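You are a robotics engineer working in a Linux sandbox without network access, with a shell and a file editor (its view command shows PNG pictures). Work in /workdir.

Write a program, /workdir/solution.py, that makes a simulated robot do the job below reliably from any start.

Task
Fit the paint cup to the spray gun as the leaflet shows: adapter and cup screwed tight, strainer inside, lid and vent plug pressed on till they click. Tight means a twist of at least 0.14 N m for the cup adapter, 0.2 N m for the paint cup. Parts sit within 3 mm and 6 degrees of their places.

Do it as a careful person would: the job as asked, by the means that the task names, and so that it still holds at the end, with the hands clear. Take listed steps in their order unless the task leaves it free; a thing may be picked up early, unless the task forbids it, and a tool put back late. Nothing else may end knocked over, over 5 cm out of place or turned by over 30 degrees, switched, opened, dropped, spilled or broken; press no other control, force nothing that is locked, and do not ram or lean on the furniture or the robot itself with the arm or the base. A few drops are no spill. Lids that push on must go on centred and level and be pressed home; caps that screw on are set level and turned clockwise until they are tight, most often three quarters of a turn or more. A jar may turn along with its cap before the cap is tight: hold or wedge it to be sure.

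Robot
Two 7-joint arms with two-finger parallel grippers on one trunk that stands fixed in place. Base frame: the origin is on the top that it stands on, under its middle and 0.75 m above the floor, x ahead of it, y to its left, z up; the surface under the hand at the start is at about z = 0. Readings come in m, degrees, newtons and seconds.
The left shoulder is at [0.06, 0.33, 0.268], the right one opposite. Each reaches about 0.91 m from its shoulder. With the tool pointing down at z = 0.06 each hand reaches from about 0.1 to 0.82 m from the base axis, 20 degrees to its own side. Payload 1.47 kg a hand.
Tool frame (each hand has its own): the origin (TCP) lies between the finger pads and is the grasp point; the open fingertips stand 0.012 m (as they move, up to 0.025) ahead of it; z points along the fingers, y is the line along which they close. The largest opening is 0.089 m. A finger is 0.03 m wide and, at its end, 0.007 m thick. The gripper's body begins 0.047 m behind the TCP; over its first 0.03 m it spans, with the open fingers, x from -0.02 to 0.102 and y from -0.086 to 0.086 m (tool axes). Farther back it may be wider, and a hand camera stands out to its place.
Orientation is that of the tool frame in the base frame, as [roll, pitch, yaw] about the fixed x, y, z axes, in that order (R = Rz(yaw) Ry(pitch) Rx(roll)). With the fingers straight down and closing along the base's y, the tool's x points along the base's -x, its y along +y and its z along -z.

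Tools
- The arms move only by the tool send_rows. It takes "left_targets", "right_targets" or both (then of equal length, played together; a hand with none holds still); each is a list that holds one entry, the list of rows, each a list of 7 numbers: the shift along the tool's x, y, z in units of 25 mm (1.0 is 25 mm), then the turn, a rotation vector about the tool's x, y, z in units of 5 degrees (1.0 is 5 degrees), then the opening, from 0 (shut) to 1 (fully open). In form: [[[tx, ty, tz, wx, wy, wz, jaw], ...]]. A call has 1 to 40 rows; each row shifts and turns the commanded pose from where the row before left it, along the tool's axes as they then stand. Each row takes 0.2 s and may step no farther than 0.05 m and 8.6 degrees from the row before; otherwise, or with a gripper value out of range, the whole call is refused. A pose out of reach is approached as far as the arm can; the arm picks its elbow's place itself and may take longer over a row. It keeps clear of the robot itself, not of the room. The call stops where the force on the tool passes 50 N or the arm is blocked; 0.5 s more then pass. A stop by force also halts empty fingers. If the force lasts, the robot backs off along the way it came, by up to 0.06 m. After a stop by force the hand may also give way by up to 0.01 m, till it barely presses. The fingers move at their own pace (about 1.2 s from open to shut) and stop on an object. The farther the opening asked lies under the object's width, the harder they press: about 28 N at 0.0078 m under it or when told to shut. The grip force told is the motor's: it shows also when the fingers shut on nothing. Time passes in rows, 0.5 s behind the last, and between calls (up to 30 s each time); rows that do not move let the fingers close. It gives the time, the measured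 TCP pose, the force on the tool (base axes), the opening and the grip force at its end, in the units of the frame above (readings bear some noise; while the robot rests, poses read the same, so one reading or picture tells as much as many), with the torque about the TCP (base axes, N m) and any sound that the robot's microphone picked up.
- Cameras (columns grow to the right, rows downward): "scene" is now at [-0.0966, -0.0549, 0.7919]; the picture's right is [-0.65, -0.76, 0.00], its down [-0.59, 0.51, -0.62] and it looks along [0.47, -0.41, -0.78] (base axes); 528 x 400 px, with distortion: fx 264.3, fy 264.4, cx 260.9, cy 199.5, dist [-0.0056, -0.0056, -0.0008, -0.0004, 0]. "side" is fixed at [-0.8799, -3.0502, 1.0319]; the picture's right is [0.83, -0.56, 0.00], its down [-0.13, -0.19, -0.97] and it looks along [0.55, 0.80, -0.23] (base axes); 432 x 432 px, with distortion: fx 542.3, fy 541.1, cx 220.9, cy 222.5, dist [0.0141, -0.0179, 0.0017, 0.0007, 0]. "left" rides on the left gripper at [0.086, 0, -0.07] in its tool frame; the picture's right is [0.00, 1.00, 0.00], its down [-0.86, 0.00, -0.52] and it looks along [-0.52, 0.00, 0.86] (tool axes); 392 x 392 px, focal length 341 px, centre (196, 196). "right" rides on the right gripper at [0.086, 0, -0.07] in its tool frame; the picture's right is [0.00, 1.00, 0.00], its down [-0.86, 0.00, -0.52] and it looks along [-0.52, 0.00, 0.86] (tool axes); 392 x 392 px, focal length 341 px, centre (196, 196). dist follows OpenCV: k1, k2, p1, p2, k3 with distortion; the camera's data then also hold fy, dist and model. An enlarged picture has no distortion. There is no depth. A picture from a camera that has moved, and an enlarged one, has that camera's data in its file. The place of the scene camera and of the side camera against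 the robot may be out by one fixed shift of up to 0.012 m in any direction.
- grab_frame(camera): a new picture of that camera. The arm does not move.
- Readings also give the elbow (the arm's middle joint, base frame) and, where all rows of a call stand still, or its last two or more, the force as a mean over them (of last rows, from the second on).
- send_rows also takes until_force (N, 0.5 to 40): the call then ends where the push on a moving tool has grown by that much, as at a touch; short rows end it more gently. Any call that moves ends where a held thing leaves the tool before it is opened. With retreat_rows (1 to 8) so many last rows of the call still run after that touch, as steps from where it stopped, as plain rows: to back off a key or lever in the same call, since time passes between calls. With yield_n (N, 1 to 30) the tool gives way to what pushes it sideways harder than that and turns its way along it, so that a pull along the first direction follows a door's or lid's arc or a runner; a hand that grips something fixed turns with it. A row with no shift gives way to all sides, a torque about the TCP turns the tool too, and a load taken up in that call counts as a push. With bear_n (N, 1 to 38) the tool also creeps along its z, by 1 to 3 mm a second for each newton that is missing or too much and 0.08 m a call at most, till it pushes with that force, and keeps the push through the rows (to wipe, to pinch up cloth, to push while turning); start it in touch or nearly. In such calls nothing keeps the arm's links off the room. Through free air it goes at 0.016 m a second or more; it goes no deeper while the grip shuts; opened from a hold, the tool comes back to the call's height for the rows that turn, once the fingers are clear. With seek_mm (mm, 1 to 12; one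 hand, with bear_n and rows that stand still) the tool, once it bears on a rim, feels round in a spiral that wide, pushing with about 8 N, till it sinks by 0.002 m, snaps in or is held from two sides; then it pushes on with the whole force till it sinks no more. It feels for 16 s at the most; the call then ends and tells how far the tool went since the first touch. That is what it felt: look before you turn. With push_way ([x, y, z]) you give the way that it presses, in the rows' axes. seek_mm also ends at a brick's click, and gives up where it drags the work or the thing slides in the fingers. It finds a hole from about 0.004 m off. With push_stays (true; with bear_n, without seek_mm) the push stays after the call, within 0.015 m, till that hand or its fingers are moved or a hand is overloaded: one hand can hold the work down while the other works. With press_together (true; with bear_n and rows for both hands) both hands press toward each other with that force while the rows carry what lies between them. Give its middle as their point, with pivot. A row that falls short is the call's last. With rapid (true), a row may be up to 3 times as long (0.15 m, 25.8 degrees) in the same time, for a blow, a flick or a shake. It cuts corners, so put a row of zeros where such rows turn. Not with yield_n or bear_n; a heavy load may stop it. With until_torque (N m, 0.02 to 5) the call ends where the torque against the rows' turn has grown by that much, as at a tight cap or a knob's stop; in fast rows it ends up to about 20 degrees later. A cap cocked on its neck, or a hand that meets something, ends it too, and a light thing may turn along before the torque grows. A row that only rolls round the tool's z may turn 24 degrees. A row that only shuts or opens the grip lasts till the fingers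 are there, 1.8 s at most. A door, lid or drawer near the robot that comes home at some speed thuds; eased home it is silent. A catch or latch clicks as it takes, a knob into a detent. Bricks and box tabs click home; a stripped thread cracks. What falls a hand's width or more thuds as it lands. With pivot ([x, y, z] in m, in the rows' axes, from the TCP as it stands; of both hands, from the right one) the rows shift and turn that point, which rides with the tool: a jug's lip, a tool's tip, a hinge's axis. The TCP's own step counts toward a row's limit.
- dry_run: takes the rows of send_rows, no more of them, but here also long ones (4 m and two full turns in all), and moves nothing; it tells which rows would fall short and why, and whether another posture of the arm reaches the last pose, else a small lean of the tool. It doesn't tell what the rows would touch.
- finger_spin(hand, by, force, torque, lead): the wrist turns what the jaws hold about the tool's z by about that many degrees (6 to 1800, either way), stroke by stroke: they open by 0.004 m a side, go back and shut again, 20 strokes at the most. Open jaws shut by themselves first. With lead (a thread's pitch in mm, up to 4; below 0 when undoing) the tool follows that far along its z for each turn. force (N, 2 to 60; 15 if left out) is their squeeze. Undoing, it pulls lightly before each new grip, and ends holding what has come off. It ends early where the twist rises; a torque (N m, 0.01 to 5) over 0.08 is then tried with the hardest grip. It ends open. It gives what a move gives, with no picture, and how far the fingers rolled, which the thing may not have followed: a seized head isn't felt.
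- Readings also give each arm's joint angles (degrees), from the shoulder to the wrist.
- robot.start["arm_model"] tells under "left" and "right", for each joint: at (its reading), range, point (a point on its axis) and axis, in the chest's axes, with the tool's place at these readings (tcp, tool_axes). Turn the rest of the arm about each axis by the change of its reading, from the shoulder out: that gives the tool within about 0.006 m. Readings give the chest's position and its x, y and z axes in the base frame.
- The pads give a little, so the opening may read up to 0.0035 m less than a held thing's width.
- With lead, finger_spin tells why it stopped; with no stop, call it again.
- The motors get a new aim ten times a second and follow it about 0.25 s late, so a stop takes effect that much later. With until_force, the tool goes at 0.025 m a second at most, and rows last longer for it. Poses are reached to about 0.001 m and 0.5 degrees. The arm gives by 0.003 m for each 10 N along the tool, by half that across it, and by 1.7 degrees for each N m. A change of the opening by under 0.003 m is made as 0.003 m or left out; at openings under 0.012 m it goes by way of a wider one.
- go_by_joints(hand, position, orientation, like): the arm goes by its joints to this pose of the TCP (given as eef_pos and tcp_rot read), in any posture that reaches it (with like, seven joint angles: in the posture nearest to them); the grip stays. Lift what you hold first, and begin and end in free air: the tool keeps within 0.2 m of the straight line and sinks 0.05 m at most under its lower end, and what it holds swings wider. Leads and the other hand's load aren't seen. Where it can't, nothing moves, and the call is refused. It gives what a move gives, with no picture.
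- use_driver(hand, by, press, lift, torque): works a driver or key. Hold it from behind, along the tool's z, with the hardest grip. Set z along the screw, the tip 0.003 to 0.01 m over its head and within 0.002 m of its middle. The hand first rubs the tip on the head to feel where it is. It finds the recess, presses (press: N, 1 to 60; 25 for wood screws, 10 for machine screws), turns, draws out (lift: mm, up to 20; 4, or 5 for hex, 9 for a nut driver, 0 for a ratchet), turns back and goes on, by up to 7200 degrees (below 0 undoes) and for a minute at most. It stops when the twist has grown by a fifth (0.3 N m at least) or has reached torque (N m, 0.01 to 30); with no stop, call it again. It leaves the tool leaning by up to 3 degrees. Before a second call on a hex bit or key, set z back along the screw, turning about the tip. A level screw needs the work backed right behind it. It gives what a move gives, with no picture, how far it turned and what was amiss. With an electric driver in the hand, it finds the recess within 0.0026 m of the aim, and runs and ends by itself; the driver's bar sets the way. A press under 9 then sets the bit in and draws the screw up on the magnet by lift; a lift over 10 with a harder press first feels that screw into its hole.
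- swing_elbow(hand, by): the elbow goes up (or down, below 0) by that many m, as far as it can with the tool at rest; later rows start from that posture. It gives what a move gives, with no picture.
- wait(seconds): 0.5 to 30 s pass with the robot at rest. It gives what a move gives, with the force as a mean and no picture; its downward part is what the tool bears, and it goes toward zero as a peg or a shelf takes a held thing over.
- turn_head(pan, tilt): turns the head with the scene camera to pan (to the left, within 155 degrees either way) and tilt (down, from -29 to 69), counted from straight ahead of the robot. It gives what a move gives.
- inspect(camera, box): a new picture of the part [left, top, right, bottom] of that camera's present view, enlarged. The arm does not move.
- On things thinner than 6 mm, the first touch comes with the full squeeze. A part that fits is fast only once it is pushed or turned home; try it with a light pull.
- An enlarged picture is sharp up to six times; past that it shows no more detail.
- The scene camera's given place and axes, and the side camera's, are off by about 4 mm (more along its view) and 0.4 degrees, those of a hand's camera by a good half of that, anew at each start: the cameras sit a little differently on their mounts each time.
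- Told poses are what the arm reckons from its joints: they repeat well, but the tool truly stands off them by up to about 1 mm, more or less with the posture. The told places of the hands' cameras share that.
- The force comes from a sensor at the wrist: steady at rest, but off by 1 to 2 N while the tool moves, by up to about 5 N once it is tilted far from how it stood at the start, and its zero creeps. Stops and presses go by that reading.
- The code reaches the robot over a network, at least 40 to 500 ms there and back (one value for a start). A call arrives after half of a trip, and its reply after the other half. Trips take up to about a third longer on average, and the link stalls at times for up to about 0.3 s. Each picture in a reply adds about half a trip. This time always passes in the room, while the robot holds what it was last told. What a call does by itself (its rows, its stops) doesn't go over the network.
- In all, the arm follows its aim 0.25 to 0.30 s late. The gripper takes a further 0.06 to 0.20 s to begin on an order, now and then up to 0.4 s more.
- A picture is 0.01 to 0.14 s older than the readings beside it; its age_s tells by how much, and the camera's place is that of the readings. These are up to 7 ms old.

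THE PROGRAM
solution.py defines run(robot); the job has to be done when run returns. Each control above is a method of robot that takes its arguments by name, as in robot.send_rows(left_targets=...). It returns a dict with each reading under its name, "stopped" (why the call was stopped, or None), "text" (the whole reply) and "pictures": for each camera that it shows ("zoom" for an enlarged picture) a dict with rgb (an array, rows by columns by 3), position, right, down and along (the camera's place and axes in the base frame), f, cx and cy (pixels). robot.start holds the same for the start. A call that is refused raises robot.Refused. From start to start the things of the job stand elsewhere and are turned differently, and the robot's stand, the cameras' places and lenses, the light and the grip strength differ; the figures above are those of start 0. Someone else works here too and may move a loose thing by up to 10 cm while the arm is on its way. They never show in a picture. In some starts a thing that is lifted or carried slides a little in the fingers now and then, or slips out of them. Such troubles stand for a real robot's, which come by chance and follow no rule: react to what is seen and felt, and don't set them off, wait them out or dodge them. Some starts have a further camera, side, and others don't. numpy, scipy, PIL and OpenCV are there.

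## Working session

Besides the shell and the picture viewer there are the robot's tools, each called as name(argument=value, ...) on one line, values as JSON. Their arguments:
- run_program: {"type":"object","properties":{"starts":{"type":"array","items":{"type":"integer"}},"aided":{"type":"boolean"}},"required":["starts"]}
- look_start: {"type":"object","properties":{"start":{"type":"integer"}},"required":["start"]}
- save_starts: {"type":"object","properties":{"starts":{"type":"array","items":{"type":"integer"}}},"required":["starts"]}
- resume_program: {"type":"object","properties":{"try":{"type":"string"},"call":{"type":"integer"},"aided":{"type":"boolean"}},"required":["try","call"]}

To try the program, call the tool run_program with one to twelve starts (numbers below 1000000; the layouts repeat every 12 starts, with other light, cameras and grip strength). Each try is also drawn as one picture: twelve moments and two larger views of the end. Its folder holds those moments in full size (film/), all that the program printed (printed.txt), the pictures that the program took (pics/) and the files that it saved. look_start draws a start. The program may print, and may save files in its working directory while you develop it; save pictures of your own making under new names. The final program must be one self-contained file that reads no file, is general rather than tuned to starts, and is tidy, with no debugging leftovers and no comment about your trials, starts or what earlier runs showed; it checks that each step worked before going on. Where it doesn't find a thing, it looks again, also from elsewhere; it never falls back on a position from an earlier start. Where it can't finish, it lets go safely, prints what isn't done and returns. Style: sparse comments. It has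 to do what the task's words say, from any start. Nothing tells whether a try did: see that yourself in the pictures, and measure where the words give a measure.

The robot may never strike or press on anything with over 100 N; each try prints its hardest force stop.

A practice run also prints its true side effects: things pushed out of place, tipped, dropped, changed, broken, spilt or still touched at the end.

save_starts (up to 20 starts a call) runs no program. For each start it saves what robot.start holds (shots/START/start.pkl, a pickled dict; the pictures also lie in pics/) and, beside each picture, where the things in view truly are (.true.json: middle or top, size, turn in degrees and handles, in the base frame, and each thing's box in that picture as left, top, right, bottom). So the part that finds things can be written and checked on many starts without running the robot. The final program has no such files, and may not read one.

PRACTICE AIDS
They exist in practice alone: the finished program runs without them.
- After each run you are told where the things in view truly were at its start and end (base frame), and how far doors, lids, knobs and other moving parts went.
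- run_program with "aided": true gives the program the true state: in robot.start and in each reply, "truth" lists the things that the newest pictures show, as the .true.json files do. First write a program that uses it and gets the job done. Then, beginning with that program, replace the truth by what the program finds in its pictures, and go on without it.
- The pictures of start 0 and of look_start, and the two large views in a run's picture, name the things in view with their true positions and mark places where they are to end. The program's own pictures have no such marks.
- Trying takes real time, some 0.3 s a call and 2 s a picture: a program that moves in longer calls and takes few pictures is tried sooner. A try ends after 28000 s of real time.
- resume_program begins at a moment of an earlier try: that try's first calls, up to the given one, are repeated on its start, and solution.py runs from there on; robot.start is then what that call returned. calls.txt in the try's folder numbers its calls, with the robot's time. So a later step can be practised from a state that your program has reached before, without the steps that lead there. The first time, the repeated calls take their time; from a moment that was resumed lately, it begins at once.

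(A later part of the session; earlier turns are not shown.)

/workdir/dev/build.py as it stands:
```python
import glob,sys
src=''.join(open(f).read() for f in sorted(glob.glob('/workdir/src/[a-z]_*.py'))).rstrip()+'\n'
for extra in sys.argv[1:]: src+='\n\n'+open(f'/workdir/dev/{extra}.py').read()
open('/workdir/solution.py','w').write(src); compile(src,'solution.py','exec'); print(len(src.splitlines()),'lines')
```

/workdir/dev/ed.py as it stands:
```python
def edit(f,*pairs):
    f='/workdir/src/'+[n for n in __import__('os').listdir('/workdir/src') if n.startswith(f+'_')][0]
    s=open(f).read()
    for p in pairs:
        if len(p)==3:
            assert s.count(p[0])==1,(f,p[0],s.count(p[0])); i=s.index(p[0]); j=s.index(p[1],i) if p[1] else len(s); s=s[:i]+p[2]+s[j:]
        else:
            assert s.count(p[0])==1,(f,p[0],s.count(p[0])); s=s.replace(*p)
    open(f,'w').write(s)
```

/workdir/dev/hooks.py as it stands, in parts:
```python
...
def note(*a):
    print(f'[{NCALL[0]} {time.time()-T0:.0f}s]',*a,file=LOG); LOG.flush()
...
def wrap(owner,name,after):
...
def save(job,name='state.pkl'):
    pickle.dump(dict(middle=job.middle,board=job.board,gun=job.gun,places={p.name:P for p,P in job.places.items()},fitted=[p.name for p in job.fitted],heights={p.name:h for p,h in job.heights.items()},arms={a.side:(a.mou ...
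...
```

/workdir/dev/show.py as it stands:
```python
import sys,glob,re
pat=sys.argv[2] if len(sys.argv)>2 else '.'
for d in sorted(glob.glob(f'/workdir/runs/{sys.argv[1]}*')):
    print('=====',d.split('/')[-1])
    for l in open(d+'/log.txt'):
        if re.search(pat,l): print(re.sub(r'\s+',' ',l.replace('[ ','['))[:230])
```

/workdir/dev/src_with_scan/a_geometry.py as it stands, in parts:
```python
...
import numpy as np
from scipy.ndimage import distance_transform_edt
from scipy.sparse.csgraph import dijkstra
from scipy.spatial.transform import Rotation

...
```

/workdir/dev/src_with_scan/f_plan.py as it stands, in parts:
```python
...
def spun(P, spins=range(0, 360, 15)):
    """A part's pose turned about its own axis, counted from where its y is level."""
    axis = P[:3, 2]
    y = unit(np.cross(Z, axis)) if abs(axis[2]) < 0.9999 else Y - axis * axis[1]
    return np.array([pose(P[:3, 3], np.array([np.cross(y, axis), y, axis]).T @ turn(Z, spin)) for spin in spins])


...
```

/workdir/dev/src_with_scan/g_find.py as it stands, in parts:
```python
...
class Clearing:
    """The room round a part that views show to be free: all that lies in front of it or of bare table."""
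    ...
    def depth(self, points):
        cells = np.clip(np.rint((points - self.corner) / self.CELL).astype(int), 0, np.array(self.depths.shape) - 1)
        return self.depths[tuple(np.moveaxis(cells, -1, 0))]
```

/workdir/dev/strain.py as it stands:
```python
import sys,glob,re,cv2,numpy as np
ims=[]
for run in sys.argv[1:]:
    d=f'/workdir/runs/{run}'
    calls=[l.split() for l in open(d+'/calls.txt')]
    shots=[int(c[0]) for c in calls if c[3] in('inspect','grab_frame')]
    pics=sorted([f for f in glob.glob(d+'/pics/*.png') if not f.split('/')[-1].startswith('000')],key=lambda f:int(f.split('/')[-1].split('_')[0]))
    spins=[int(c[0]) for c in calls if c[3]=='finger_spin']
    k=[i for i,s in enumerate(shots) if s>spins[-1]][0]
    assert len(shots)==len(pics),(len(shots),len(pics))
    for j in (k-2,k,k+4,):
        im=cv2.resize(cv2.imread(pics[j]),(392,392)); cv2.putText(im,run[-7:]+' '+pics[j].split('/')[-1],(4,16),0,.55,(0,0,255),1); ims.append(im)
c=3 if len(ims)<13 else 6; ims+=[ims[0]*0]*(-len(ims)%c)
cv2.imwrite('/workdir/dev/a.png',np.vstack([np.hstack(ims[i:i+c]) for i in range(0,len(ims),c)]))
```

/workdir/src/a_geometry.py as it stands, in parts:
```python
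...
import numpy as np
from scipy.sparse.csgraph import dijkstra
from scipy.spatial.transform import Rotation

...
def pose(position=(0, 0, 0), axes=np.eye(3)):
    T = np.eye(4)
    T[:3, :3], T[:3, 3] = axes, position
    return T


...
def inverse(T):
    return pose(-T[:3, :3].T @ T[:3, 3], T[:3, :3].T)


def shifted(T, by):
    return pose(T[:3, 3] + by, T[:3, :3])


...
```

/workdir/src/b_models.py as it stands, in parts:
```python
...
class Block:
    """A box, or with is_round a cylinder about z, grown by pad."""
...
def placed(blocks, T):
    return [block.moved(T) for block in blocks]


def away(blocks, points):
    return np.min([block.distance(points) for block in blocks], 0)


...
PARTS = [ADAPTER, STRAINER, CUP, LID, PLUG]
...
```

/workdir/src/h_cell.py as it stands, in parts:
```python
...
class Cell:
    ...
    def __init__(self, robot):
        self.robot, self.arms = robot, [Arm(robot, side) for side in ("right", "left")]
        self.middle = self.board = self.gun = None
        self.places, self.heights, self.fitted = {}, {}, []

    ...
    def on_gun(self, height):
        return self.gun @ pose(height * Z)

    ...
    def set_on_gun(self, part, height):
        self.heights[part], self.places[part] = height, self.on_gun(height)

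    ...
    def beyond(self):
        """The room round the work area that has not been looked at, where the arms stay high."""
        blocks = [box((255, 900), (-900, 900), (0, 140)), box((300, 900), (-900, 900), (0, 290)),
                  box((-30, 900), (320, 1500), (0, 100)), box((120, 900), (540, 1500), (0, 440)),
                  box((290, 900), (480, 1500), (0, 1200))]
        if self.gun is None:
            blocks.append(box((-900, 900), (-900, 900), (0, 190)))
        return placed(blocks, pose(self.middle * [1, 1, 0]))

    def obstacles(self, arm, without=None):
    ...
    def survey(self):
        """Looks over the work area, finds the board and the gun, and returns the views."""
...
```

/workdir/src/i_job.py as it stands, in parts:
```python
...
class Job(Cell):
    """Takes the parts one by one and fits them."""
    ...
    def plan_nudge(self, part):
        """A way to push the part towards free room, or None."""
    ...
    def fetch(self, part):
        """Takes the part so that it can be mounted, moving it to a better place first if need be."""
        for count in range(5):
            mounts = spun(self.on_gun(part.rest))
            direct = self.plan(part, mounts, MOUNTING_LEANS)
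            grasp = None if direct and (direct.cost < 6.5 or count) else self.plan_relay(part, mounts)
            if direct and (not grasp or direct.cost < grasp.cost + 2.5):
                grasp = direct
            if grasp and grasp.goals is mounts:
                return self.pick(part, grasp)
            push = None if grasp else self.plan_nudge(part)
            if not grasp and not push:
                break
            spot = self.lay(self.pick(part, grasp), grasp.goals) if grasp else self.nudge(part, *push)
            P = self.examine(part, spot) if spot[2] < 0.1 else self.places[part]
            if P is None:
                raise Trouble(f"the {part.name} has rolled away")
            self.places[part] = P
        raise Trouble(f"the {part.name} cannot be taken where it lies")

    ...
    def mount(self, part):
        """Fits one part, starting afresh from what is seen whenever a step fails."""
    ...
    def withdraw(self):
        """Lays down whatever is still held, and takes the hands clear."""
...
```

run_program(starts=[84,85,86,87,88,89,90,91,92,93,94,95], aided=false)

```text
start 84: the program ran to its end; ended at 800 s after 467 calls; force stops 0; side effects: none; picture: runs/051_start84/film.png
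truly, at the start (base frame, m): spray gun middle [0.27, -0.294, 0.098], turned -93.0 degrees; paint strainer middle [0.34, -0.196, 0.017], turned -16.0 degrees; cup adapter middle [0.192, -0.206, 0.021], turned 1.0 degrees; paint cup middle [0.289, -0.428, 0.05], turned -93.0 degrees; cup lid middle [0.21, -0.429, 0.016], turned 168.0 degrees; vent plug middle [0.176, -0.249, 0.02], turned -93.0 degrees; webcam middle [0.351, 0.108, 0.044], turned 90.0 degrees
truly, at the end (base frame, m): spray gun middle [0.27, -0.293, 0.098], turned -93.0 degrees; paint strainer middle [0.271, -0.278, 0.199], turned -87.0 degrees; cup adapter middle [0.271, -0.278, 0.185], turned 73.0 degrees; paint cup middle [0.271, -0.278, 0.234], turned 137.0 degrees; cup lid middle [0.271, -0.278, 0.275], turned 158.0 degrees; vent plug middle [0.271, -0.278, 0.285], turned -88.0 degrees
truly, parts that move: computer monitor power button slides from 0 (shut) to 4 (open) mm: -0 at the start, -0 to -0 on the way, -0 at the end
The adapter, strainer, cup, lid and vent plug are fitted.

start 85: the program ran to its end; ended at 1239 s after 557 calls; force stops 0; side effects: none; picture: runs/051_start85/film.png
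truly, at the start (base frame, m): spray gun middle [0.299, -0.279, 0.098], turned -93.0 degrees; cup adapter middle [0.262, -0.102, 0.013], turned 51.0 degrees; paint cup middle [0.318, -0.413, 0.05], turned -93.0 degrees; webcam middle [0.351, 0.108, 0.044], turned 90.0 degrees; desk calendar middle [0.565, 0.095, 0.064], turned 94.0 degrees; purple tape roll middle [0.511, -0.432, 0.023], turned 90.0 degrees; spray gun leaflet middle [0.649, -0.262, 0.133], turned -90.0 degrees; spray gun board middle [0.269, -0.287, 0.015], turned -93.0 degrees; portable hard drive middle [0.29, 0.24, 0.011], turned 98.0 degrees
truly, at the end (base frame, m): spray gun middle [0.3, -0.278, 0.098], turned -93.0 degrees; paint strainer middle [0.301, -0.263, 0.199], turned 144.0 degrees; cup adapter middle [0.301, -0.263, 0.185], turned -171.0 degrees; paint cup middle [0.301, -0.263, 0.234], turned 35.0 degrees; cup lid middle [0.301, -0.263, 0.275], turned 82.0 degrees; vent plug middle [0.301, -0.263, 0.285], turned 72.0 degrees
truly, parts that move: computer monitor power button slides from 0 (shut) to 4 (open) mm: -0 at the start, -0 to -0 on the way, -0 at the end
Looking again: the cup adapter is not where it was.
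The adapter, strainer, cup, lid and vent plug are fitted.

start 86: the program ran to its end; ended at 919 s after 472 calls; force stops 0; side effects: none; picture: runs/051_start86/film.png
truly, at the start (base frame, m): spray gun middle [0.308, -0.3, 0.098], turned -89.0 degrees; paint strainer middle [0.223, -0.147, 0.017], turned -98.0 degrees; cup adapter middle [0.285, -0.195, 0.021], turned 10.0 degrees; paint cup middle [0.336, -0.432, 0.05], turned -89.0 degrees; cup lid middle [0.197, -0.406, 0.016], turned 116.0 degrees; vent plug middle [0.216, -0.307, 0.016], turned 94.0 degrees; webcam middle [0.351, 0.108, 0.044], turned 90.0 degrees; desk calendar middle [0.565, 0.095, 0.064], turned 94.0 degrees
truly, at the end (base frame, m): spray gun middle [0.308, -0.299, 0.098], turned -89.0 degrees; cup adapter middle [0.308, -0.284, 0.185], turned 107.0 degrees; paint cup middle [0.308, -0.284, 0.234], turned -124.0 degrees; cup lid middle [0.308, -0.284, 0.275], turned -75.0 degrees; vent plug middle [0.308, -0.284, 0.285], turned -65.0 degrees
The adapter, strainer, cup, lid and vent plug are fitted.

start 87: the program ran to its end; ended at 803 s after 473 calls; force stops 0; side effects: none; picture: runs/051_start87/film.png
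truly, at the start (base frame, m): spray gun middle [0.349, -0.299, 0.098], turned -177.0 degrees; paint strainer middle [0.218, -0.215, 0.025], turned 3.0 degrees; cup adapter middle [0.345, -0.211, 0.021], turned -64.0 degrees; paint cup middle [0.325, -0.419, 0.05], turned -94.0 degrees; vent plug middle [0.293, -0.179, 0.016], turned 96.0 degrees; purple tape roll middle [0.511, -0.432, 0.023], turned 90.0 degrees; webcam middle [0.351, 0.108, 0.044], turned 90.0 degrees; spray gun board middle [0.279, -0.293, 0.015], turned -94.0 degrees; spray gun leaflet middle [0.648, -0.25, 0.133], turned -90.0 degrees; desk calendar middle [0.565, 0.095, 0.064], turned 94.0 degrees
truly, at the end (base frame, m): spray gun middle [0.35, -0.298, 0.098], turned -176.0 degrees; paint strainer middle [0.366, -0.297, 0.199], turned -131.0 degrees; cup adapter middle [0.365, -0.297, 0.185], turned -156.0 degrees; paint cup middle [0.366, -0.297, 0.234], turned 117.0 degrees; cup lid middle [0.366, -0.297, 0.275], turned -27.0 degrees; vent plug middle [0.366, -0.297, 0.285], turned 103.0 degrees
truly, parts that move: computer monitor power button slides from 0 (shut) to 4 (open) mm: -0 at the start, -0 to -0 on the way, -0 at the end
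Looking again: the cup adapter is not where it was.
The adapter, strainer, cup, lid and vent plug are fitted.

start 88: the program ran to its end; ended at 1023 s after 539 calls; force stops 0; side effects: none; picture: runs/051_start88/film.png
truly, at the start (base frame, m): spray gun middle [0.332, -0.289, 0.098], turned -98.0 degrees; cup adapter middle [0.283, -0.171, 0.021], turned 147.0 degrees; paint cup middle [0.284, -0.433, 0.036], turned -92.0 degrees; cup lid middle [0.181, -0.376, 0.016], turned -34.0 degrees; webcam middle [0.351, 0.108, 0.044], turned 90.0 degrees; desk calendar middle [0.565, 0.095, 0.064], turned 94.0 degrees
truly, at the end (base frame, m): spray gun middle [0.332, -0.289, 0.098], turned -98.0 degrees; paint cup middle [0.334, -0.274, 0.234], turned 119.0 degrees; cup lid middle [0.334, -0.274, 0.275], turned -108.0 degrees; vent plug middle [0.334, -0.274, 0.285], turned 80.0 degrees
Looking again: the paint cup is not where it was.
The adapter, strainer, cup, lid and vent plug are fitted.

start 89: the program ran to its end; ended at 807 s after 466 calls; force stops 0; side effects: none; picture: runs/051_start89/film.png
truly, at the start (base frame, m): spray gun middle [0.331, -0.27, 0.098], turned 106.0 degrees; cup adapter middle [0.242, -0.086, 0.012], turned 109.0 degrees; paint cup middle [0.303, -0.577, 0.028], turned 92.0 degrees; cup lid middle [0.163, -0.426, 0.013], turned 19.0 degrees; webcam middle [0.351, 0.108, 0.044], turned 90.0 degrees; desk calendar middle [0.565, 0.095, 0.064], turned 94.0 degrees; spray gun leaflet middle [0.648, -0.25, 0.133], turned -90.0 degrees; spray gun board middle [0.249, -0.275, 0.015], turned -94.0 degrees; portable hard drive middle [0.29, 0.24, 0.011], turned 98.0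 degrees; computer mouse middle [0.465, 0.27, 0.019], turned 170.0 degrees
truly, at the end (base frame, m): spray gun middle [0.328, -0.27, 0.098], turned 104.0 degrees; cup adapter middle [0.332, -0.284, 0.185], turned 34.0 degrees; paint cup middle [0.332, -0.284, 0.234], turned -7.0 degrees; cup lid middle [0.332, -0.284, 0.275], turned 82.0 degrees; vent plug middle [0.332, -0.284, 0.285], turned 139.0 degrees
The adapter, strainer, cup, lid and vent plug are fitted.

start 90: the program ran to its end; ended at 716 s after 411 calls; force stops 0; side effects: none; picture: runs/051_start90/film.png
truly, at the start (base frame, m): spray gun middle [0.326, -0.292, 0.098], turned 150.0 degrees; paint strainer middle [0.249, -0.163, 0.025], turned -134.0 degrees; cup adapter middle [0.3, -0.183, 0.027], turned -86.0 degrees; paint cup middle [0.34, -0.574, 0.028], turned 95.0 degrees; vent plug middle [0.194, -0.268, 0.02], turned -86.0 degrees; webcam middle [0.351, 0.108, 0.044], turned 90.0 degrees; desk calendar middle [0.565, 0.095, 0.064], turned 94.0 degrees; spray gun leaflet middle [0.648, -0.25, 0.133], turned -90.0 degrees; spray gun board middle [0.263, -0.313, 0.015], turned -86.0 degrees; purple tape roll middle [0.511, -0.432, 0.023], turned 90.0 degrees; portable hard drive middle [0.29, 0.24, 0.011], turned 98.0 degrees; computer monitor power button middle [0.491, 0.303, 0.084], slid to -0.0 (shut 0.0, open 0.004)
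truly, at the end (base frame, m): spray gun middle [0.328, -0.292, 0.098], turned 149.0 degrees; cup adapter middle [0.341, -0.3, 0.185], turned 57.0 degrees; paint cup middle [0.341, -0.3, 0.234], turned -74.0 degrees; cup lid middle [0.341, -0.3, 0.275], turned -105.0 degrees; vent plug middle [0.341, -0.3, 0.285], turned -76.0 degrees
truly, parts that move: computer monitor power button slides from 0 (shut) to 4 (open) mm: -0 at the start, -0 to -0 on the way, -0 at the end
The adapter, strainer, cup, lid and vent plug are fitted.

start 91: the program ran to its end; ended at 868 s after 492 calls; force stops 0; side effects: none; picture: runs/051_start91/film.png
truly, at the start (base frame, m): spray gun middle [0.312, -0.261, 0.098], turned 52.0 degrees; paint strainer middle [0.178, -0.188, 0.025], turned -24.0 degrees; cup adapter middle [0.188, -0.27, 0.021], turned -6.0 degrees; paint cup middle [0.328, -0.397, 0.05], turned -81.0 degrees; cup lid middle [0.21, -0.416, 0.016], turned 91.0 degrees; vent plug middle [0.213, -0.099, 0.007], turned -63.0 degrees; webcam middle [0.351, 0.108, 0.044], turned 90.0 degrees; purple tape roll middle [0.511, -0.432, 0.023], turned 90.0 degrees; spray gun board middle [0.253, -0.285, 0.015], turned -81.0 degrees; desk calendar middle [0.565, 0.095, 0.064], turned 94.0 degrees; spray gun leaflet middle [0.648, -0.25, 0.133], turned -90.0 degrees
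truly, at the end (base frame, m): spray gun middle [0.312, -0.261, 0.098], turned 51.0 degrees; cup adapter middle [0.303, -0.273, 0.185], turned -44.0 degrees; paint cup middle [0.303, -0.273, 0.234], turned -112.0 degrees; cup lid middle [0.303, -0.273, 0.275], turned -70.0 degrees; vent plug middle [0.303, -0.273, 0.285], turned -93.0 degrees
truly, parts that move: computer monitor power button slides from 0 (shut) to 4 (open) mm: -0 at the start, -0 to -0 on the way, -0 at the end
The adapter, strainer, cup, lid and vent plug are fitted.

start 92: the program ran to its end; ended at 1111 s after 611 calls; force stops 0; side effects: none; picture: runs/051_start92/film.png
truly, at the start (base frame, m): spray gun middle [0.2, -0.011, 0.098], turned -92.0 degrees; paint strainer middle [0.18, 0.097, 0.025], turned -1.0 degrees; cup adapter middle [0.296, 0.126, 0.013], turned -11.0 degrees; paint cup middle [0.184, -0.246, 0.028], turned -94.0 degrees; cup lid middle [0.114, -0.17, 0.016], turned 93.0 degrees; vent plug middle [0.124, -0.032, 0.016], turned -118.0 degrees; spray gun leaflet middle [0.598, 0.0, 0.133], turned -90.0 degrees; purple tape roll middle [0.461, -0.182, 0.023], turned 90.0 degrees; webcam middle [0.301, 0.358, 0.044], turned 90.0 degrees; desk calendar middle [0.515, 0.345, 0.064], turned 94.0 degrees; spray gun board middle [0.17, -0.02, 0.015], turned -92.0 degrees
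truly, at the end (base frame, m): spray gun middle [0.199, -0.012, 0.098], turned -93.0 degrees; paint strainer middle [0.199, 0.003, 0.199], turned 41.0 degrees; cup adapter middle [0.2, 0.003, 0.185], turned -105.0 degrees; paint cup middle [0.2, 0.003, 0.234], turned -93.0 degrees; cup lid middle [0.2, 0.003, 0.275], turned 128.0 degrees; vent plug middle [0.2, 0.003, 0.285], turned -34.0 degrees
Looking again: the paint strainer slipped out of the hand.
The adapter, strainer, cup, lid and vent plug are fitted.

start 93: the program ran to its end; ended at 929 s after 566 calls; force stops 0; side effects: none; picture: runs/051_start93/film.png
truly, at the start (base frame, m): spray gun middle [0.275, -0.286, 0.098], turned -97.0 degrees; cup adapter middle [0.187, -0.302, 0.021], turned -103.0 degrees; paint cup middle [0.285, -0.421, 0.05], turned -97.0 degrees; cup lid middle [0.187, -0.427, 0.016], turned -110.0 degrees; webcam middle [0.351, 0.108, 0.044], turned 90.0 degrees; desk calendar middle [0.565, 0.095, 0.064], turned 94.0 degrees; spray gun leaflet middle [0.648, -0.25, 0.133], turned -90.0 degrees
truly, at the end (base frame, m): spray gun middle [0.275, -0.285, 0.098], turned -97.0 degrees; paint strainer middle [0.277, -0.269, 0.199], turned 24.0 degrees; cup adapter middle [0.277, -0.27, 0.185], turned 66.0 degrees; paint cup middle [0.277, -0.27, 0.234], turned 142.0 degrees; cup lid middle [0.277, -0.27, 0.275], turned -55.0 degrees; vent plug middle [0.277, -0.27, 0.285], turned 101.0 degrees
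The adapter, strainer, cup, lid and vent plug are fitted.

start 94: the program ran to its end; ended at 1169 s after 722 calls; force stops 0; side effects: none; picture: runs/051_start94/film.png
truly, at the start (base frame, m): spray gun middle [0.18, -0.06, 0.098], turned -90.0 degrees; paint strainer middle [0.082, 0.106, 0.006], turned -12.0 degrees; cup adapter middle [0.037, -0.139, 0.017], turned -164.0 degrees; paint cup middle [0.225, -0.307, 0.028], turned -96.0 degrees; cup lid middle [0.087, -0.23, 0.014], turned 149.0 degrees; vent plug middle [0.101, -0.032, 0.016], turned -78.0 degrees; spray gun leaflet middle [0.548, -0.05, 0.133], turned -90.0 degrees; purple tape roll middle [0.411, -0.232, 0.023], turned 90.0 degrees; spray gun board middle [0.15, -0.07, 0.015], turned -90.0 degrees
truly, at the end (base frame, m): spray gun middle [0.181, -0.063, 0.098], turned -93.0 degrees; paint strainer middle [0.182, -0.047, 0.199], turned -16.0 degrees; paint cup middle [0.182, -0.048, 0.234], turned 70.0 degrees; cup lid middle [0.182, -0.048, 0.275], turned -59.0 degrees; vent plug middle [0.182, -0.048, 0.285], turned 45.0 degrees
truly, parts that move: computer monitor power button slides from 0 (shut) to 4 (open) mm: -0 at the start, -0 to -0 on the way, -0 at the end
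Looking again: no free way for the arm.
Looking again: the cup adapter cannot be brought to its place as it was held.
The adapter, strainer, cup, lid and vent plug are fitted.

start 95: the program ran to its end; ended at 1326 s after 702 calls; force stops 0; side effects: none; picture: runs/051_start95/film.png
truly, at the start (base frame, m): spray gun middle [0.291, -0.228, 0.098], turned -147.0 degrees; cup adapter middle [0.163, -0.174, 0.021], turned 113.0 degrees; paint cup middle [0.367, -0.497, 0.028], turned -69.0 degrees; cup lid middle [0.212, -0.411, 0.016], turned -96.0 degrees; webcam middle [0.351, 0.108, 0.044], turned 90.0 degrees; desk calendar middle [0.565, 0.095, 0.064], turned 94.0 degrees; spray gun leaflet middle [0.648, -0.25, 0.133], turned -90.0 degrees; portable hard drive middle [0.29, 0.24, 0.011], turned 98.0 degrees; computer monitor power button middle [0.491, 0.303, 0.084], slid to -0.0 (shut 0.0, open 0.004); spray gun board middle [0.225, -0.275, 0.015], turned -85.0 degrees; computer mouse middle [0.465, 0.27, 0.019], turned 170.0 degrees
truly, at the end (base frame, m): spray gun middle [0.291, -0.228, 0.098], turned -147.0 degrees; paint strainer middle [0.304, -0.219, 0.199], turned -47.0 degrees; cup adapter middle [0.304, -0.219, 0.185], turned 97.0 degrees; paint cup middle [0.494, -0.501, 0.042], turned 176.0 degrees; cup lid middle [0.212, -0.411, 0.016], turned -96.0 degrees; vent plug middle [0.176, -0.351, 0.016], turned -152.0 degrees
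truly, parts that move: computer monitor power button slides from 0 (shut) to 4 (open) mm: -0 at the start, -0 to -0 on the way, -0 at the end
Looking again: the paint cup slipped out of the hand.
Looking again: the paint cup cannot be taken where it lies.
Looking again: the paint cup cannot be taken where it lies.
Looking again: the paint cup cannot be taken where it lies.
Looking again: the paint cup cannot be taken where it lies.
Stopped, as the paint cup cannot be taken where it lies. Not fitted: paint cup, cup lid, vent plug.
```

```bash
cd /workdir; python dev/strain.py 051_start86 051_start88 051_start89 051_start90 051_start91; python - <<'E'
import cv2
im=cv2.imread('/workdir/dev/a.png'); cv2.imwrite('/workdir/dev/a.png',cv2.resize(im,None,fx=.55,fy=.55,interpolation=cv2.INTER_AREA))
im=cv2.imread('/workdir/runs/051_start95/film.png'); cv2.imwrite('/workdir/dev/a1.png',im[200:,:])
E
diff -r dev/src_with_scan src | grep -c '^<'; grep -n "Clearing\|scan" dev/src_with_scan/*.py | head
```

```text
80
dev/src_with_scan/g_find.py:115:class Clearing:
dev/src_with_scan/h_cell.py:192:    def scan(self, part):
dev/src_with_scan/h_cell.py:203:        self.clearing = Clearing(views, skin)
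dev/src_with_scan/i_job.py:198:            self.scan(part)
```

View /workdir/dev/a.png

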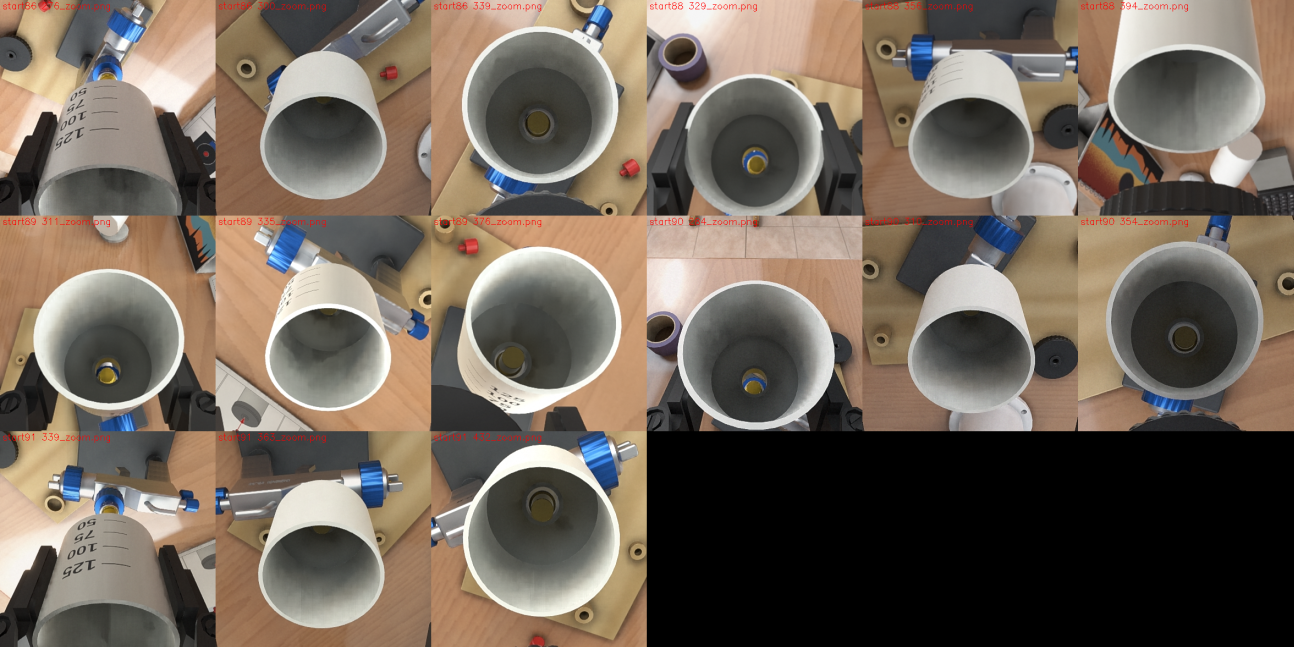

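View /workdir/dev/a1.png

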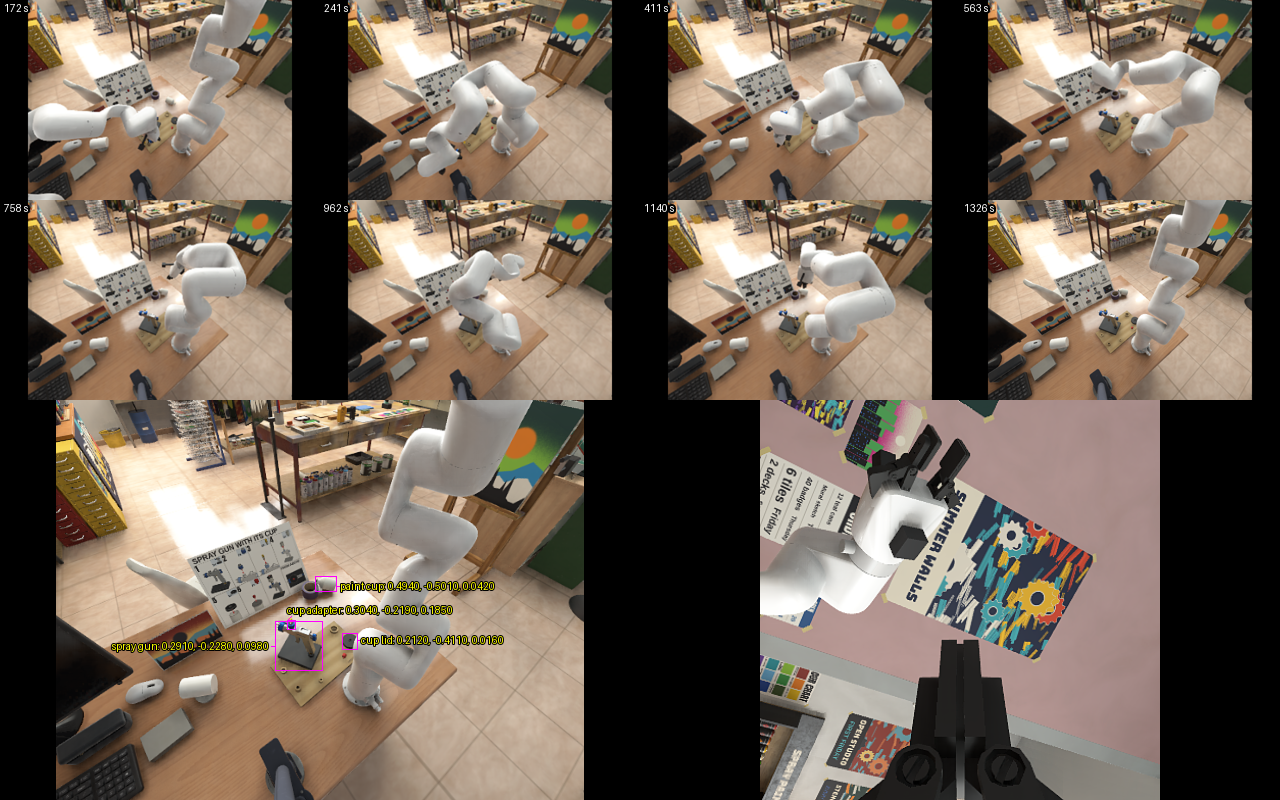

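```bash
cd /workdir && sed -n '115,170p' dev/src_with_scan/g_find.py; sed -n '188,206p' dev/src_with_scan/h_cell.py; grep -n -i "clearing" dev/src_with_scan/[hi]_*.py; grep -n -A16 "def beyond" dev/src_with_scan/h_cell.py; sed -n '192,202p' dev/src_with_scan/i_job.py
```

```text
class Clearing:
    """The room round a part that views show to be free: all that lies in front of it or of bare table."""

    CELL = 5 * MM

    def __init__(self, views, skin):
        self.corner = skin.mean(0) * [1, 1, 0] - [0.25, 0.25, 0.03]
        points = self.corner + self.CELL * np.indices((101, 101, 106)).transpose(1, 2, 3, 0)
        free = points[..., 2] < 0
        for view in views:
            bare = np.uint8((np.abs(view.a - view.b) < 0.2) & (np.abs(view.a + view.b - 0.62) < 0.32))
            outline = cv2.convexHull(np.int32(view.project(skin)[0]))
            cv2.polylines(cv2.fillConvexPoly(bare, outline, 1), [outline], True, 1, 7)
            bare = cv2.morphologyEx(bare, cv2.MORPH_OPEN, np.ones((7, 7)))
            free |= view.shows(points) & (view.sample(bare, view.project(points)[0]) > 0.9)
        self.depths = self.CELL * (distance_transform_edt(np.pad(free[1:-1, 1:-1, 1:-1], 1)) - 1.5)
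        self.depths[self.depths < -self.CELL] = -1

    def depth(self, points):
        cells = np.clip(np.rint((points - self.corner) / self.CELL).astype(int), 0, np.array(self.depths.shape) - 1)
        return self.depths[tuple(np.moveaxis(cells, -1, 0))]


        if fit.share > part.sure - 0.15 and colouring(part, fit.T, views) > 0.5:
            return self.rested(part, fit.T)
        return None

    def scan(self, part):
        """Looks from all sides at a part that lies outside the work area, to learn what room there is round it."""
        skin, views = apply(self.places[part], part.skin), []
        arm = self.nearest(skin[0])
        self.ready(arm)
        for directions in [[Z]] + [SIDES[k:k + 2] + SLANTS[k + 1:k + 3] for k in range(0, 8, 2)]:
            for distance in (0.45, 0.6):
                with contextlib.suppress(Trouble):
                    self.face(arm, skin[::9], distance, directions, part)
                    views.append(arm.look().hide(self.bodies(self.other(arm))))
                    break
        self.clearing = Clearing(views, skin)

    def find_on_gun(self, part):
        """Looks whether the part is on the gun, upright or not, and notes how."""
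dev/src_with_scan/h_cell.py:12:        self.middle = self.board = self.gun = self.clearing = None
dev/src_with_scan/h_cell.py:64:        return [Block(shifted(block.T, self.middle * [1, 1, 0]), block.half, clearing=self.clearing) for block in blocks]
dev/src_with_scan/h_cell.py:203:        self.clearing = Clearing(views, skin)
57:    def beyond(self):
58-        """The room round the work area that has not been looked at, where the arms stay high."""
59-        blocks = [box((255, 900), (-900, 900), (0, 140)), box((300, 900), (-900, 900), (0, 290)),
60-                  box((-30, 900), (320, 1500), (0, 100)), box((120, 900), (540, 1500), (0, 440)),
61-                  box((290, 900), (480, 1500), (0, 1200))]
62-        if self.gun is None:
63-            blocks.append(box((-900, 900), (-900, 900), (0, 190)))
64-        return [Block(shifted(block.T, self.middle * [1, 1, 0]), block.half, clearing=self.clearing) for block in blocks]
65-
66-    def obstacles(self, arm, without=None):
67-        other = self.other(arm)
68-        return self.things(without) + self.beyond() + other.berth(None if self.is_parked(other) else self.park(other))
69-
70-    def travel(self, arm, q=None):
71-        """Takes an arm to a posture once the other is parked, or parks it."""
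72-        other = self.other(arm)
73-        if q is None:
            arm.reach(start, within=3 * MM, until_force=15)
        return apply(self.places[part], part.grip.mean() * Z)

    def fetch(self, part):
        """Takes the part so that it can be mounted, moving it to a better place first if need be."""
        if away(self.beyond(), self.places[part][:3, 3]) < 0.09:
            self.scan(part)
        for count in range(5):
            mounts = spun(self.on_gun(part.rest))
            direct = self.plan(part, mounts, MOUNTING_LEANS)
            grasp = None if direct and (direct.cost < 6.5 or count) else self.plan_relay(part, mounts)
```

```bash
cd /workdir && cp -r src dev/src_051; diff dev/src_with_scan/b_models.py src/b_models.py | head -30; for r in 044_start73 051_start95; do echo $r; awk '{printf "%s:%s:%s ",$1,int($2),substr($4,1,4)}' runs/$r/calls.txt | tr ' ' '\n' | grep -E "grab|fing" | tr '\n' ' '; echo; done; tail -3 runs/044_start73/calls.txt runs/051_start95/calls.txt
```

```text
108c108
<     """A box, or with is_round a cylinder about z, less a clearing in it and grown by pad."""
---
>     """A box, or with is_round a cylinder about z, grown by pad."""
110c110
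<     def __init__(self, T, half, is_round=False, pad=0.0, clearing=None):
---
>     def __init__(self, T, half, is_round=False, pad=0.0):
112c112
<         self.inverse, self.clearing = inverse(T), clearing
---
>         self.inverse = inverse(T)
118c118
<         return Block(self.T, self.half, self.is_round, self.pad + by, self.clearing)
---
>         return Block(self.T, self.half, self.is_round, self.pad + by)
126,127c126
<         gap += np.minimum(np.maximum(np.maximum(x, y), z), 0)
<         return (np.maximum(gap, self.clearing.depth(points)) if self.clearing else gap) - self.pad
---
>         return gap + np.minimum(np.maximum(np.maximum(x, y), z), 0) - self.pad
217,218c216,217
<            [(0, 0, DARK), (0, 30.1, DARK), (11.4, 30.1, DARK), (11.4, 7.55, DARK), (15, 7.55, DARK), (15, 4.3, DARK),
<             (13.9, 3.2, DARK), (9, 3.2, DARK), (9, 0, DARK)],
---
>            [(9, 3.2, DARK), (9, 28.2, DARK), (0, 28.2, DARK), (0, 30.1, DARK), (11.4, 30.1, DARK), (11.4, 7.55, DARK),
>             (15, 7.55, DARK), (15, 4.3, DARK), (13.9, 3.2, DARK), (9, 3.2, DARK)],
044_start73
19:20:grab 23:23:grab 27:28:grab 31:33:grab 145:252:fing 146:276:fing 175:324:grab 302:551:fing 303:576:fing 412:740:grab 415:744:grab 419:748:grab 440:805:grab 443:808:grab 447:813:grab 469:871:grab 472:874:grab 476:879:grab 499:937:grab 502:940:grab 506:946:grab 528:1005:grab 532:1010:grab 536:1015:grab 
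051_start95
21:26:grab 26:32:grab 30:37:grab 34:42:grab 96:143:grab 212:389:fing 296:506:grab 300:512:grab 305:518:grab 366:646:grab 370:651:grab 374:656:grab 409:719:grab 414:726:grab 418:732:grab 453:818:grab 456:822:grab 460:827:grab 531:974:grab 534:979:grab 539:986:grab 609:1145:grab 613:1149:grab 617:1155:grab 658:1227:grab 664:1236:grab 668:1242:grab tail: option used in invalid context -- 3
```

```bash
cd /workdir && python - <<'E'
exec(open('dev/ed.py').read())
edit('a',('from scipy.sparse.csgraph import dijkstra\n','from scipy.ndimage import distance_transform_edt\nfrom scipy.sparse.csgraph import dijkstra\n'))
edit('b',('a cylinder about z, grown by pad."""','a cylinder about z, less a clearing in it and grown by pad."""'),
 ('def __init__(self, T, half, is_round=False, pad=0.0):','def __init__(self, T, half, is_round=False, pad=0.0, clearing=None):'),
 ('        self.inverse = inverse(T)\n','        self.inverse, self.clearing = inverse(T), clearing\n'),
 ('return Block(self.T, self.half, self.is_round, self.pad + by)','return Block(self.T, self.half, self.is_round, self.pad + by, self.clearing)'),
 ('        return gap + np.minimum(np.maximum(np.maximum(x, y), z), 0) - self.pad\n','''        gap += np.minimum(np.maximum(np.maximum(x, y), z), 0)
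        return (np.maximum(gap, self.clearing.depth(points)) if self.clearing else gap) - self.pad
'''))
old=open('dev/src_with_scan/g_find.py').read()
open('src/g_find.py','a').write(old[old.index('class Clearing:'):])
old=open('dev/src_with_scan/h_cell.py').read()
scan=old[old.index('    def scan(self, part):'):old.index('    def find_on_gun')]
edit('h',('self.middle = self.board = self.gun = None','self.middle = self.board = self.gun = self.clearing = None'),
 ('        return placed(blocks, pose(self.middle * [1, 1, 0]))\n','''        foot = self.middle * [1, 1, 0]
        return [Block(shifted(block.T, foot), block.half, clearing=self.clearing) for block in blocks]
'''),
 ('    def find_on_gun',scan+'    def find_on_gun'))
edit('i',('''        for count in range(5):
            mounts = spun(self.on_gun(part.rest))
''','''        self.clearing = None
        for count in range(6):
            mounts = spun(self.on_gun(part.rest))
'''),
('''            push = None if grasp else self.plan_nudge(part)
''','''            if not grasp and not self.clearing and away(self.beyond(), self.places[part][:3, 3]) < 0.07:
                self.scan(part)
                continue
            push = None if grasp else self.plan_nudge(part)
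'''))
E
tail -c 300 src/g_find.py | cat -A | tail -4 | cut -c1-60
cat > dev/x91.py <<'E'
def _sc(r,a,t):
    note('scanned',f'{t:.1f}s'); save(a[0],'scan.pkl')
wrap(Job,'scan',_sc)
_ci=Clearing.__init__
def _c2(s,views,skin):
    pickle.dump(([(dict(rgb=v.rgb,f=v.f,cx=v.centre[0]+.5,cy=v.centre[1]+.5),v.T,v.white,v.front) for v in views],skin),open(f'clear{NCALL[0]}.pkl','wb')); _ci(s,views,skin)
Clearing.__init__=_c2
def run(robot):
    robot=Spy(robot); job=Job(robot)
    k=4 if robot.start["time"]<600 and False else (4 if robot.start["time"]>700 else 2)
    job.middle=np.array([0.269,-0.287,0.008] if k==4 else [0.225,-0.275,0.008])
    try:
        for a in job.arms: a.settled=False
        job.survey()
        for p in PARTS[:k]: job.set_on_gun(p,p.seat); job.fitted.append(p)
        job.mount(PARTS[k]); print("fitted")
    except Trouble as e: print("stopped",e)
    except Exception: note(traceback.format_exc()); print('CRASH',traceback.format_exc()[-300:])
    job.withdraw()
E
python dev/build.py hooks x91
```

```text
        cells = np.clip(np.rint((points - self.corner) / sel
        return self.depths[tuple(np.moveaxis(cells, -1, 0))]
$
$
2211 lines
```

resume_program(try="044_start73", call=412, aided=false)

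```text
start 73: the program ran to its end; ended at 3276 s after 961 calls; force stops 0; side effects: none; picture: runs/052_start73/film.png
truly, at the start (base frame, m): spray gun middle [0.299, -0.278, 0.098], turned -93.0 degrees; cup adapter middle [0.262, -0.102, 0.013], turned 51.0 degrees; paint cup middle [0.318, -0.413, 0.05], turned -93.0 degrees; cup lid middle [0.188, -0.433, 0.013], turned 64.0 degrees; purple tape roll middle [0.511, -0.432, 0.023], turned 90.0 degrees; webcam middle [0.351, 0.108, 0.044], turned 90.0 degrees; desk calendar middle [0.565, 0.095, 0.064], turned 94.0 degrees; spray gun board middle [0.269, -0.287, 0.015], turned -93.0 degrees; spray gun leaflet middle [0.649, -0.262, 0.133], turned -90.0 degrees; portable hard drive middle [0.29, 0.24, 0.011], turned 98.0 degrees
truly, at the end (base frame, m): spray gun middle [0.3, -0.278, 0.098], turned -93.0 degrees; cup adapter middle [0.3, -0.263, 0.185], turned 17.0 degrees; paint cup middle [0.3, -0.263, 0.234], turned -176.0 degrees; cup lid middle [0.301, -0.263, 0.275], turned 130.0 degrees; vent plug middle [0.355, -0.092, 0.01], turned 34.0 degrees
truly, parts that move: computer monitor power button slides from 0 (shut) to 4 (open) mm: -0 at the start, -0 to -0 on the way, -0 at the end
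Looking again: the vent plug cannot be taken where it lies.
Looking again: the vent plug cannot be taken where it lies.
Looking again: the vent plug cannot be taken where it lies.
Looking again: the vent plug cannot be taken where it lies.
Looking again: the vent plug cannot be taken where it lies.
stopped the vent plug cannot be taken where it lies
```

resume_program(try="051_start95", call=366, aided=false)

```text
start 95: the program ran to its end; ended at 1128 s after 234 calls; force stops 0; side effects: none; picture: runs/053_start95/film.png
truly, at the start (base frame, m): spray gun middle [0.291, -0.228, 0.098], turned -147.0 degrees; cup adapter middle [0.163, -0.174, 0.021], turned 113.0 degrees; paint cup middle [0.367, -0.497, 0.028], turned -69.0 degrees; cup lid middle [0.212, -0.411, 0.016], turned -96.0 degrees; webcam middle [0.351, 0.108, 0.044], turned 90.0 degrees; desk calendar middle [0.565, 0.095, 0.064], turned 94.0 degrees; spray gun leaflet middle [0.648, -0.25, 0.133], turned -90.0 degrees; portable hard drive middle [0.29, 0.24, 0.011], turned 98.0 degrees; computer monitor power button middle [0.491, 0.303, 0.084], slid to -0.0 (shut 0.0, open 0.004); spray gun board middle [0.225, -0.275, 0.015], turned -85.0 degrees; computer mouse middle [0.465, 0.27, 0.019], turned 170.0 degrees
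truly, at the end (base frame, m): spray gun middle [0.291, -0.227, 0.098], turned -147.0 degrees; paint strainer middle [0.304, -0.219, 0.199], turned -57.0 degrees; cup adapter middle [0.304, -0.219, 0.185], turned 88.0 degrees; paint cup middle [0.304, -0.219, 0.234], turned -31.0 degrees; cup lid middle [0.212, -0.41, 0.016], turned -96.0 degrees
truly, parts that move: computer monitor power button slides from 0 (shut) to 4 (open) mm: -0 at the start, -0 to -0 on the way, -0 at the end
fitted
```

```bash
cd /workdir; python dev/show.py 052_start73 'grasp|rescue|push|scanned|done|colour|TROUBLE' | cut -c1-150 | head -48
```

```text
===== 052_start73
[40 683s] colour 0.99754363 spot [406.64 53.18 13.5 ] centre [406.97 52.92 11.97] tilt 179.9 2.0s 
[40 683s] grasp None 0.1s 
[40 684s] grasp None 0.1s 
[40 708s] rescue None 24.2s 
[62 736s] scanned 1.5s 
[62 736s] grasp None 0.1s 
[62 736s] grasp None 0.2s 
[62 770s] rescue None 33.6s 
[62 770s] push ('right', '[414.38 70.51 36.52] z[-0.09 0.24 -0.97]', array([-0.94, -0.34, 0. ]), 'shift', array([ 7.81, -44.32, 0. ])) 0.4s 
[77 805s] == done nudge 
[84 813s] colour 0.94192743 spot [413.27 19.17 5.93] centre [414.12 17.7 10.66] tilt 179.7 2.1s 
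[84 813s] grasp None 0.1s 
[84 813s] grasp None 0.2s 
[84 857s] rescue None 43.2s 
[84 857s] push ('right', '[413.98 45.46 30.88] z[-0.25 -0.04 -0.97]', array([0.17, -0.98, 0. ]), 'shift', array([ 7.81, -44.32, 0. ])) 0.3s 
[95 886s] == done nudge 
[103 894s] colour 0.99747247 spot [420.27 -16.28 6.75] centre [423.11 -23.7 12.99] tilt 179.5 2.7s 
[103 894s] grasp None 0.1s 
[103 895s] grasp None 0.3s 
[103 945s] rescue None 49.2s 
[103 945s] push ('right', '[441.06 -2.52 30.88] z[0.17 -0.2 -0.97]', array([0.77, 0.64, 0. ]), 'shift', array([-34.47, -28.93, 0. ])) 0.3s 
[113 971s] == done nudge 
[121 979s] colour 0.9835059 spot [396.93 -45.45 6.15] centre [392.8 -49.28 11.13] tilt 179.8 2.8s 
[121 979s] grasp None 0.1s 
[121 980s] grasp None 0.3s 
[121 1038s] rescue None 56.7s 
[121 1038s] push ('right', '[402.17 -23.14 30.88] z[-0.25 0.04 -0.97]', array([-0.17, -0.98, 0. ]), 'shift', array([-7.81, -44.32, 0. ])) 0.4s 
[130 1059s] == done nudge 
[137 1066s] colour 0.9888347 spot [387.02 -83.03 5.85] centre [385.45 -88.42 11.71] tilt 179.8 2.8s 
[137 1066s] grasp None 0.1s 
[137 1066s] grasp None 0.3s 
[137 1124s] rescue None 56.4s 
[137 1124s] push ('right', '[412.81 -79.51 30.15] z[0. -0.5 -0.87]', array([-1., 0., 0.]), 'shift', array([-45., 0., 0.])) 0.4s 
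[147 1146s] == done nudge 
[154 1153s] colour 0.9339115 spot [350.57 -88.65 6.23] centre [343.84 -89.75 11.87] tilt 179.5 2.8s 
[154 1153s] fetch TROUBLE the vent plug cannot be taken where it lies 
[173 1174s] colour 0.99405223 spot [342.3 -92.49 13.5 ] centre [344.32 -89.47 11.9 ] tilt 179.9 2.9s 
[173 1174s] grasp None 0.1s 
[173 1174s] grasp None 0.3s 
[173 1228s] rescue None 52.8s 
[173 1228s] push ('right', '[316.95 -80.55 30.15] z[-0. -0.5 -0.87]', array([1., -0., 0.]), 'shift', array([45., 0., 0.])) 0.3s 
[183 1250s] == done nudge 
[190 1258s] colour 0.9885562 spot [378.52 -89.32 6.38] centre [385.61 -88.76 12.4 ] tilt 179.7 2.9s 
[190 1258s] grasp None 0.1s 
[190 1258s] grasp None 0.2s 
[190 1311s] rescue None 51.2s 
[190 1311s] push ('right', '[412.97 -97.67 30.15] z[0. 0.5 -0.87]', array([-1., 0., 0.]), 'shift', array([-45., 0., 0.])) 0.4s 
```

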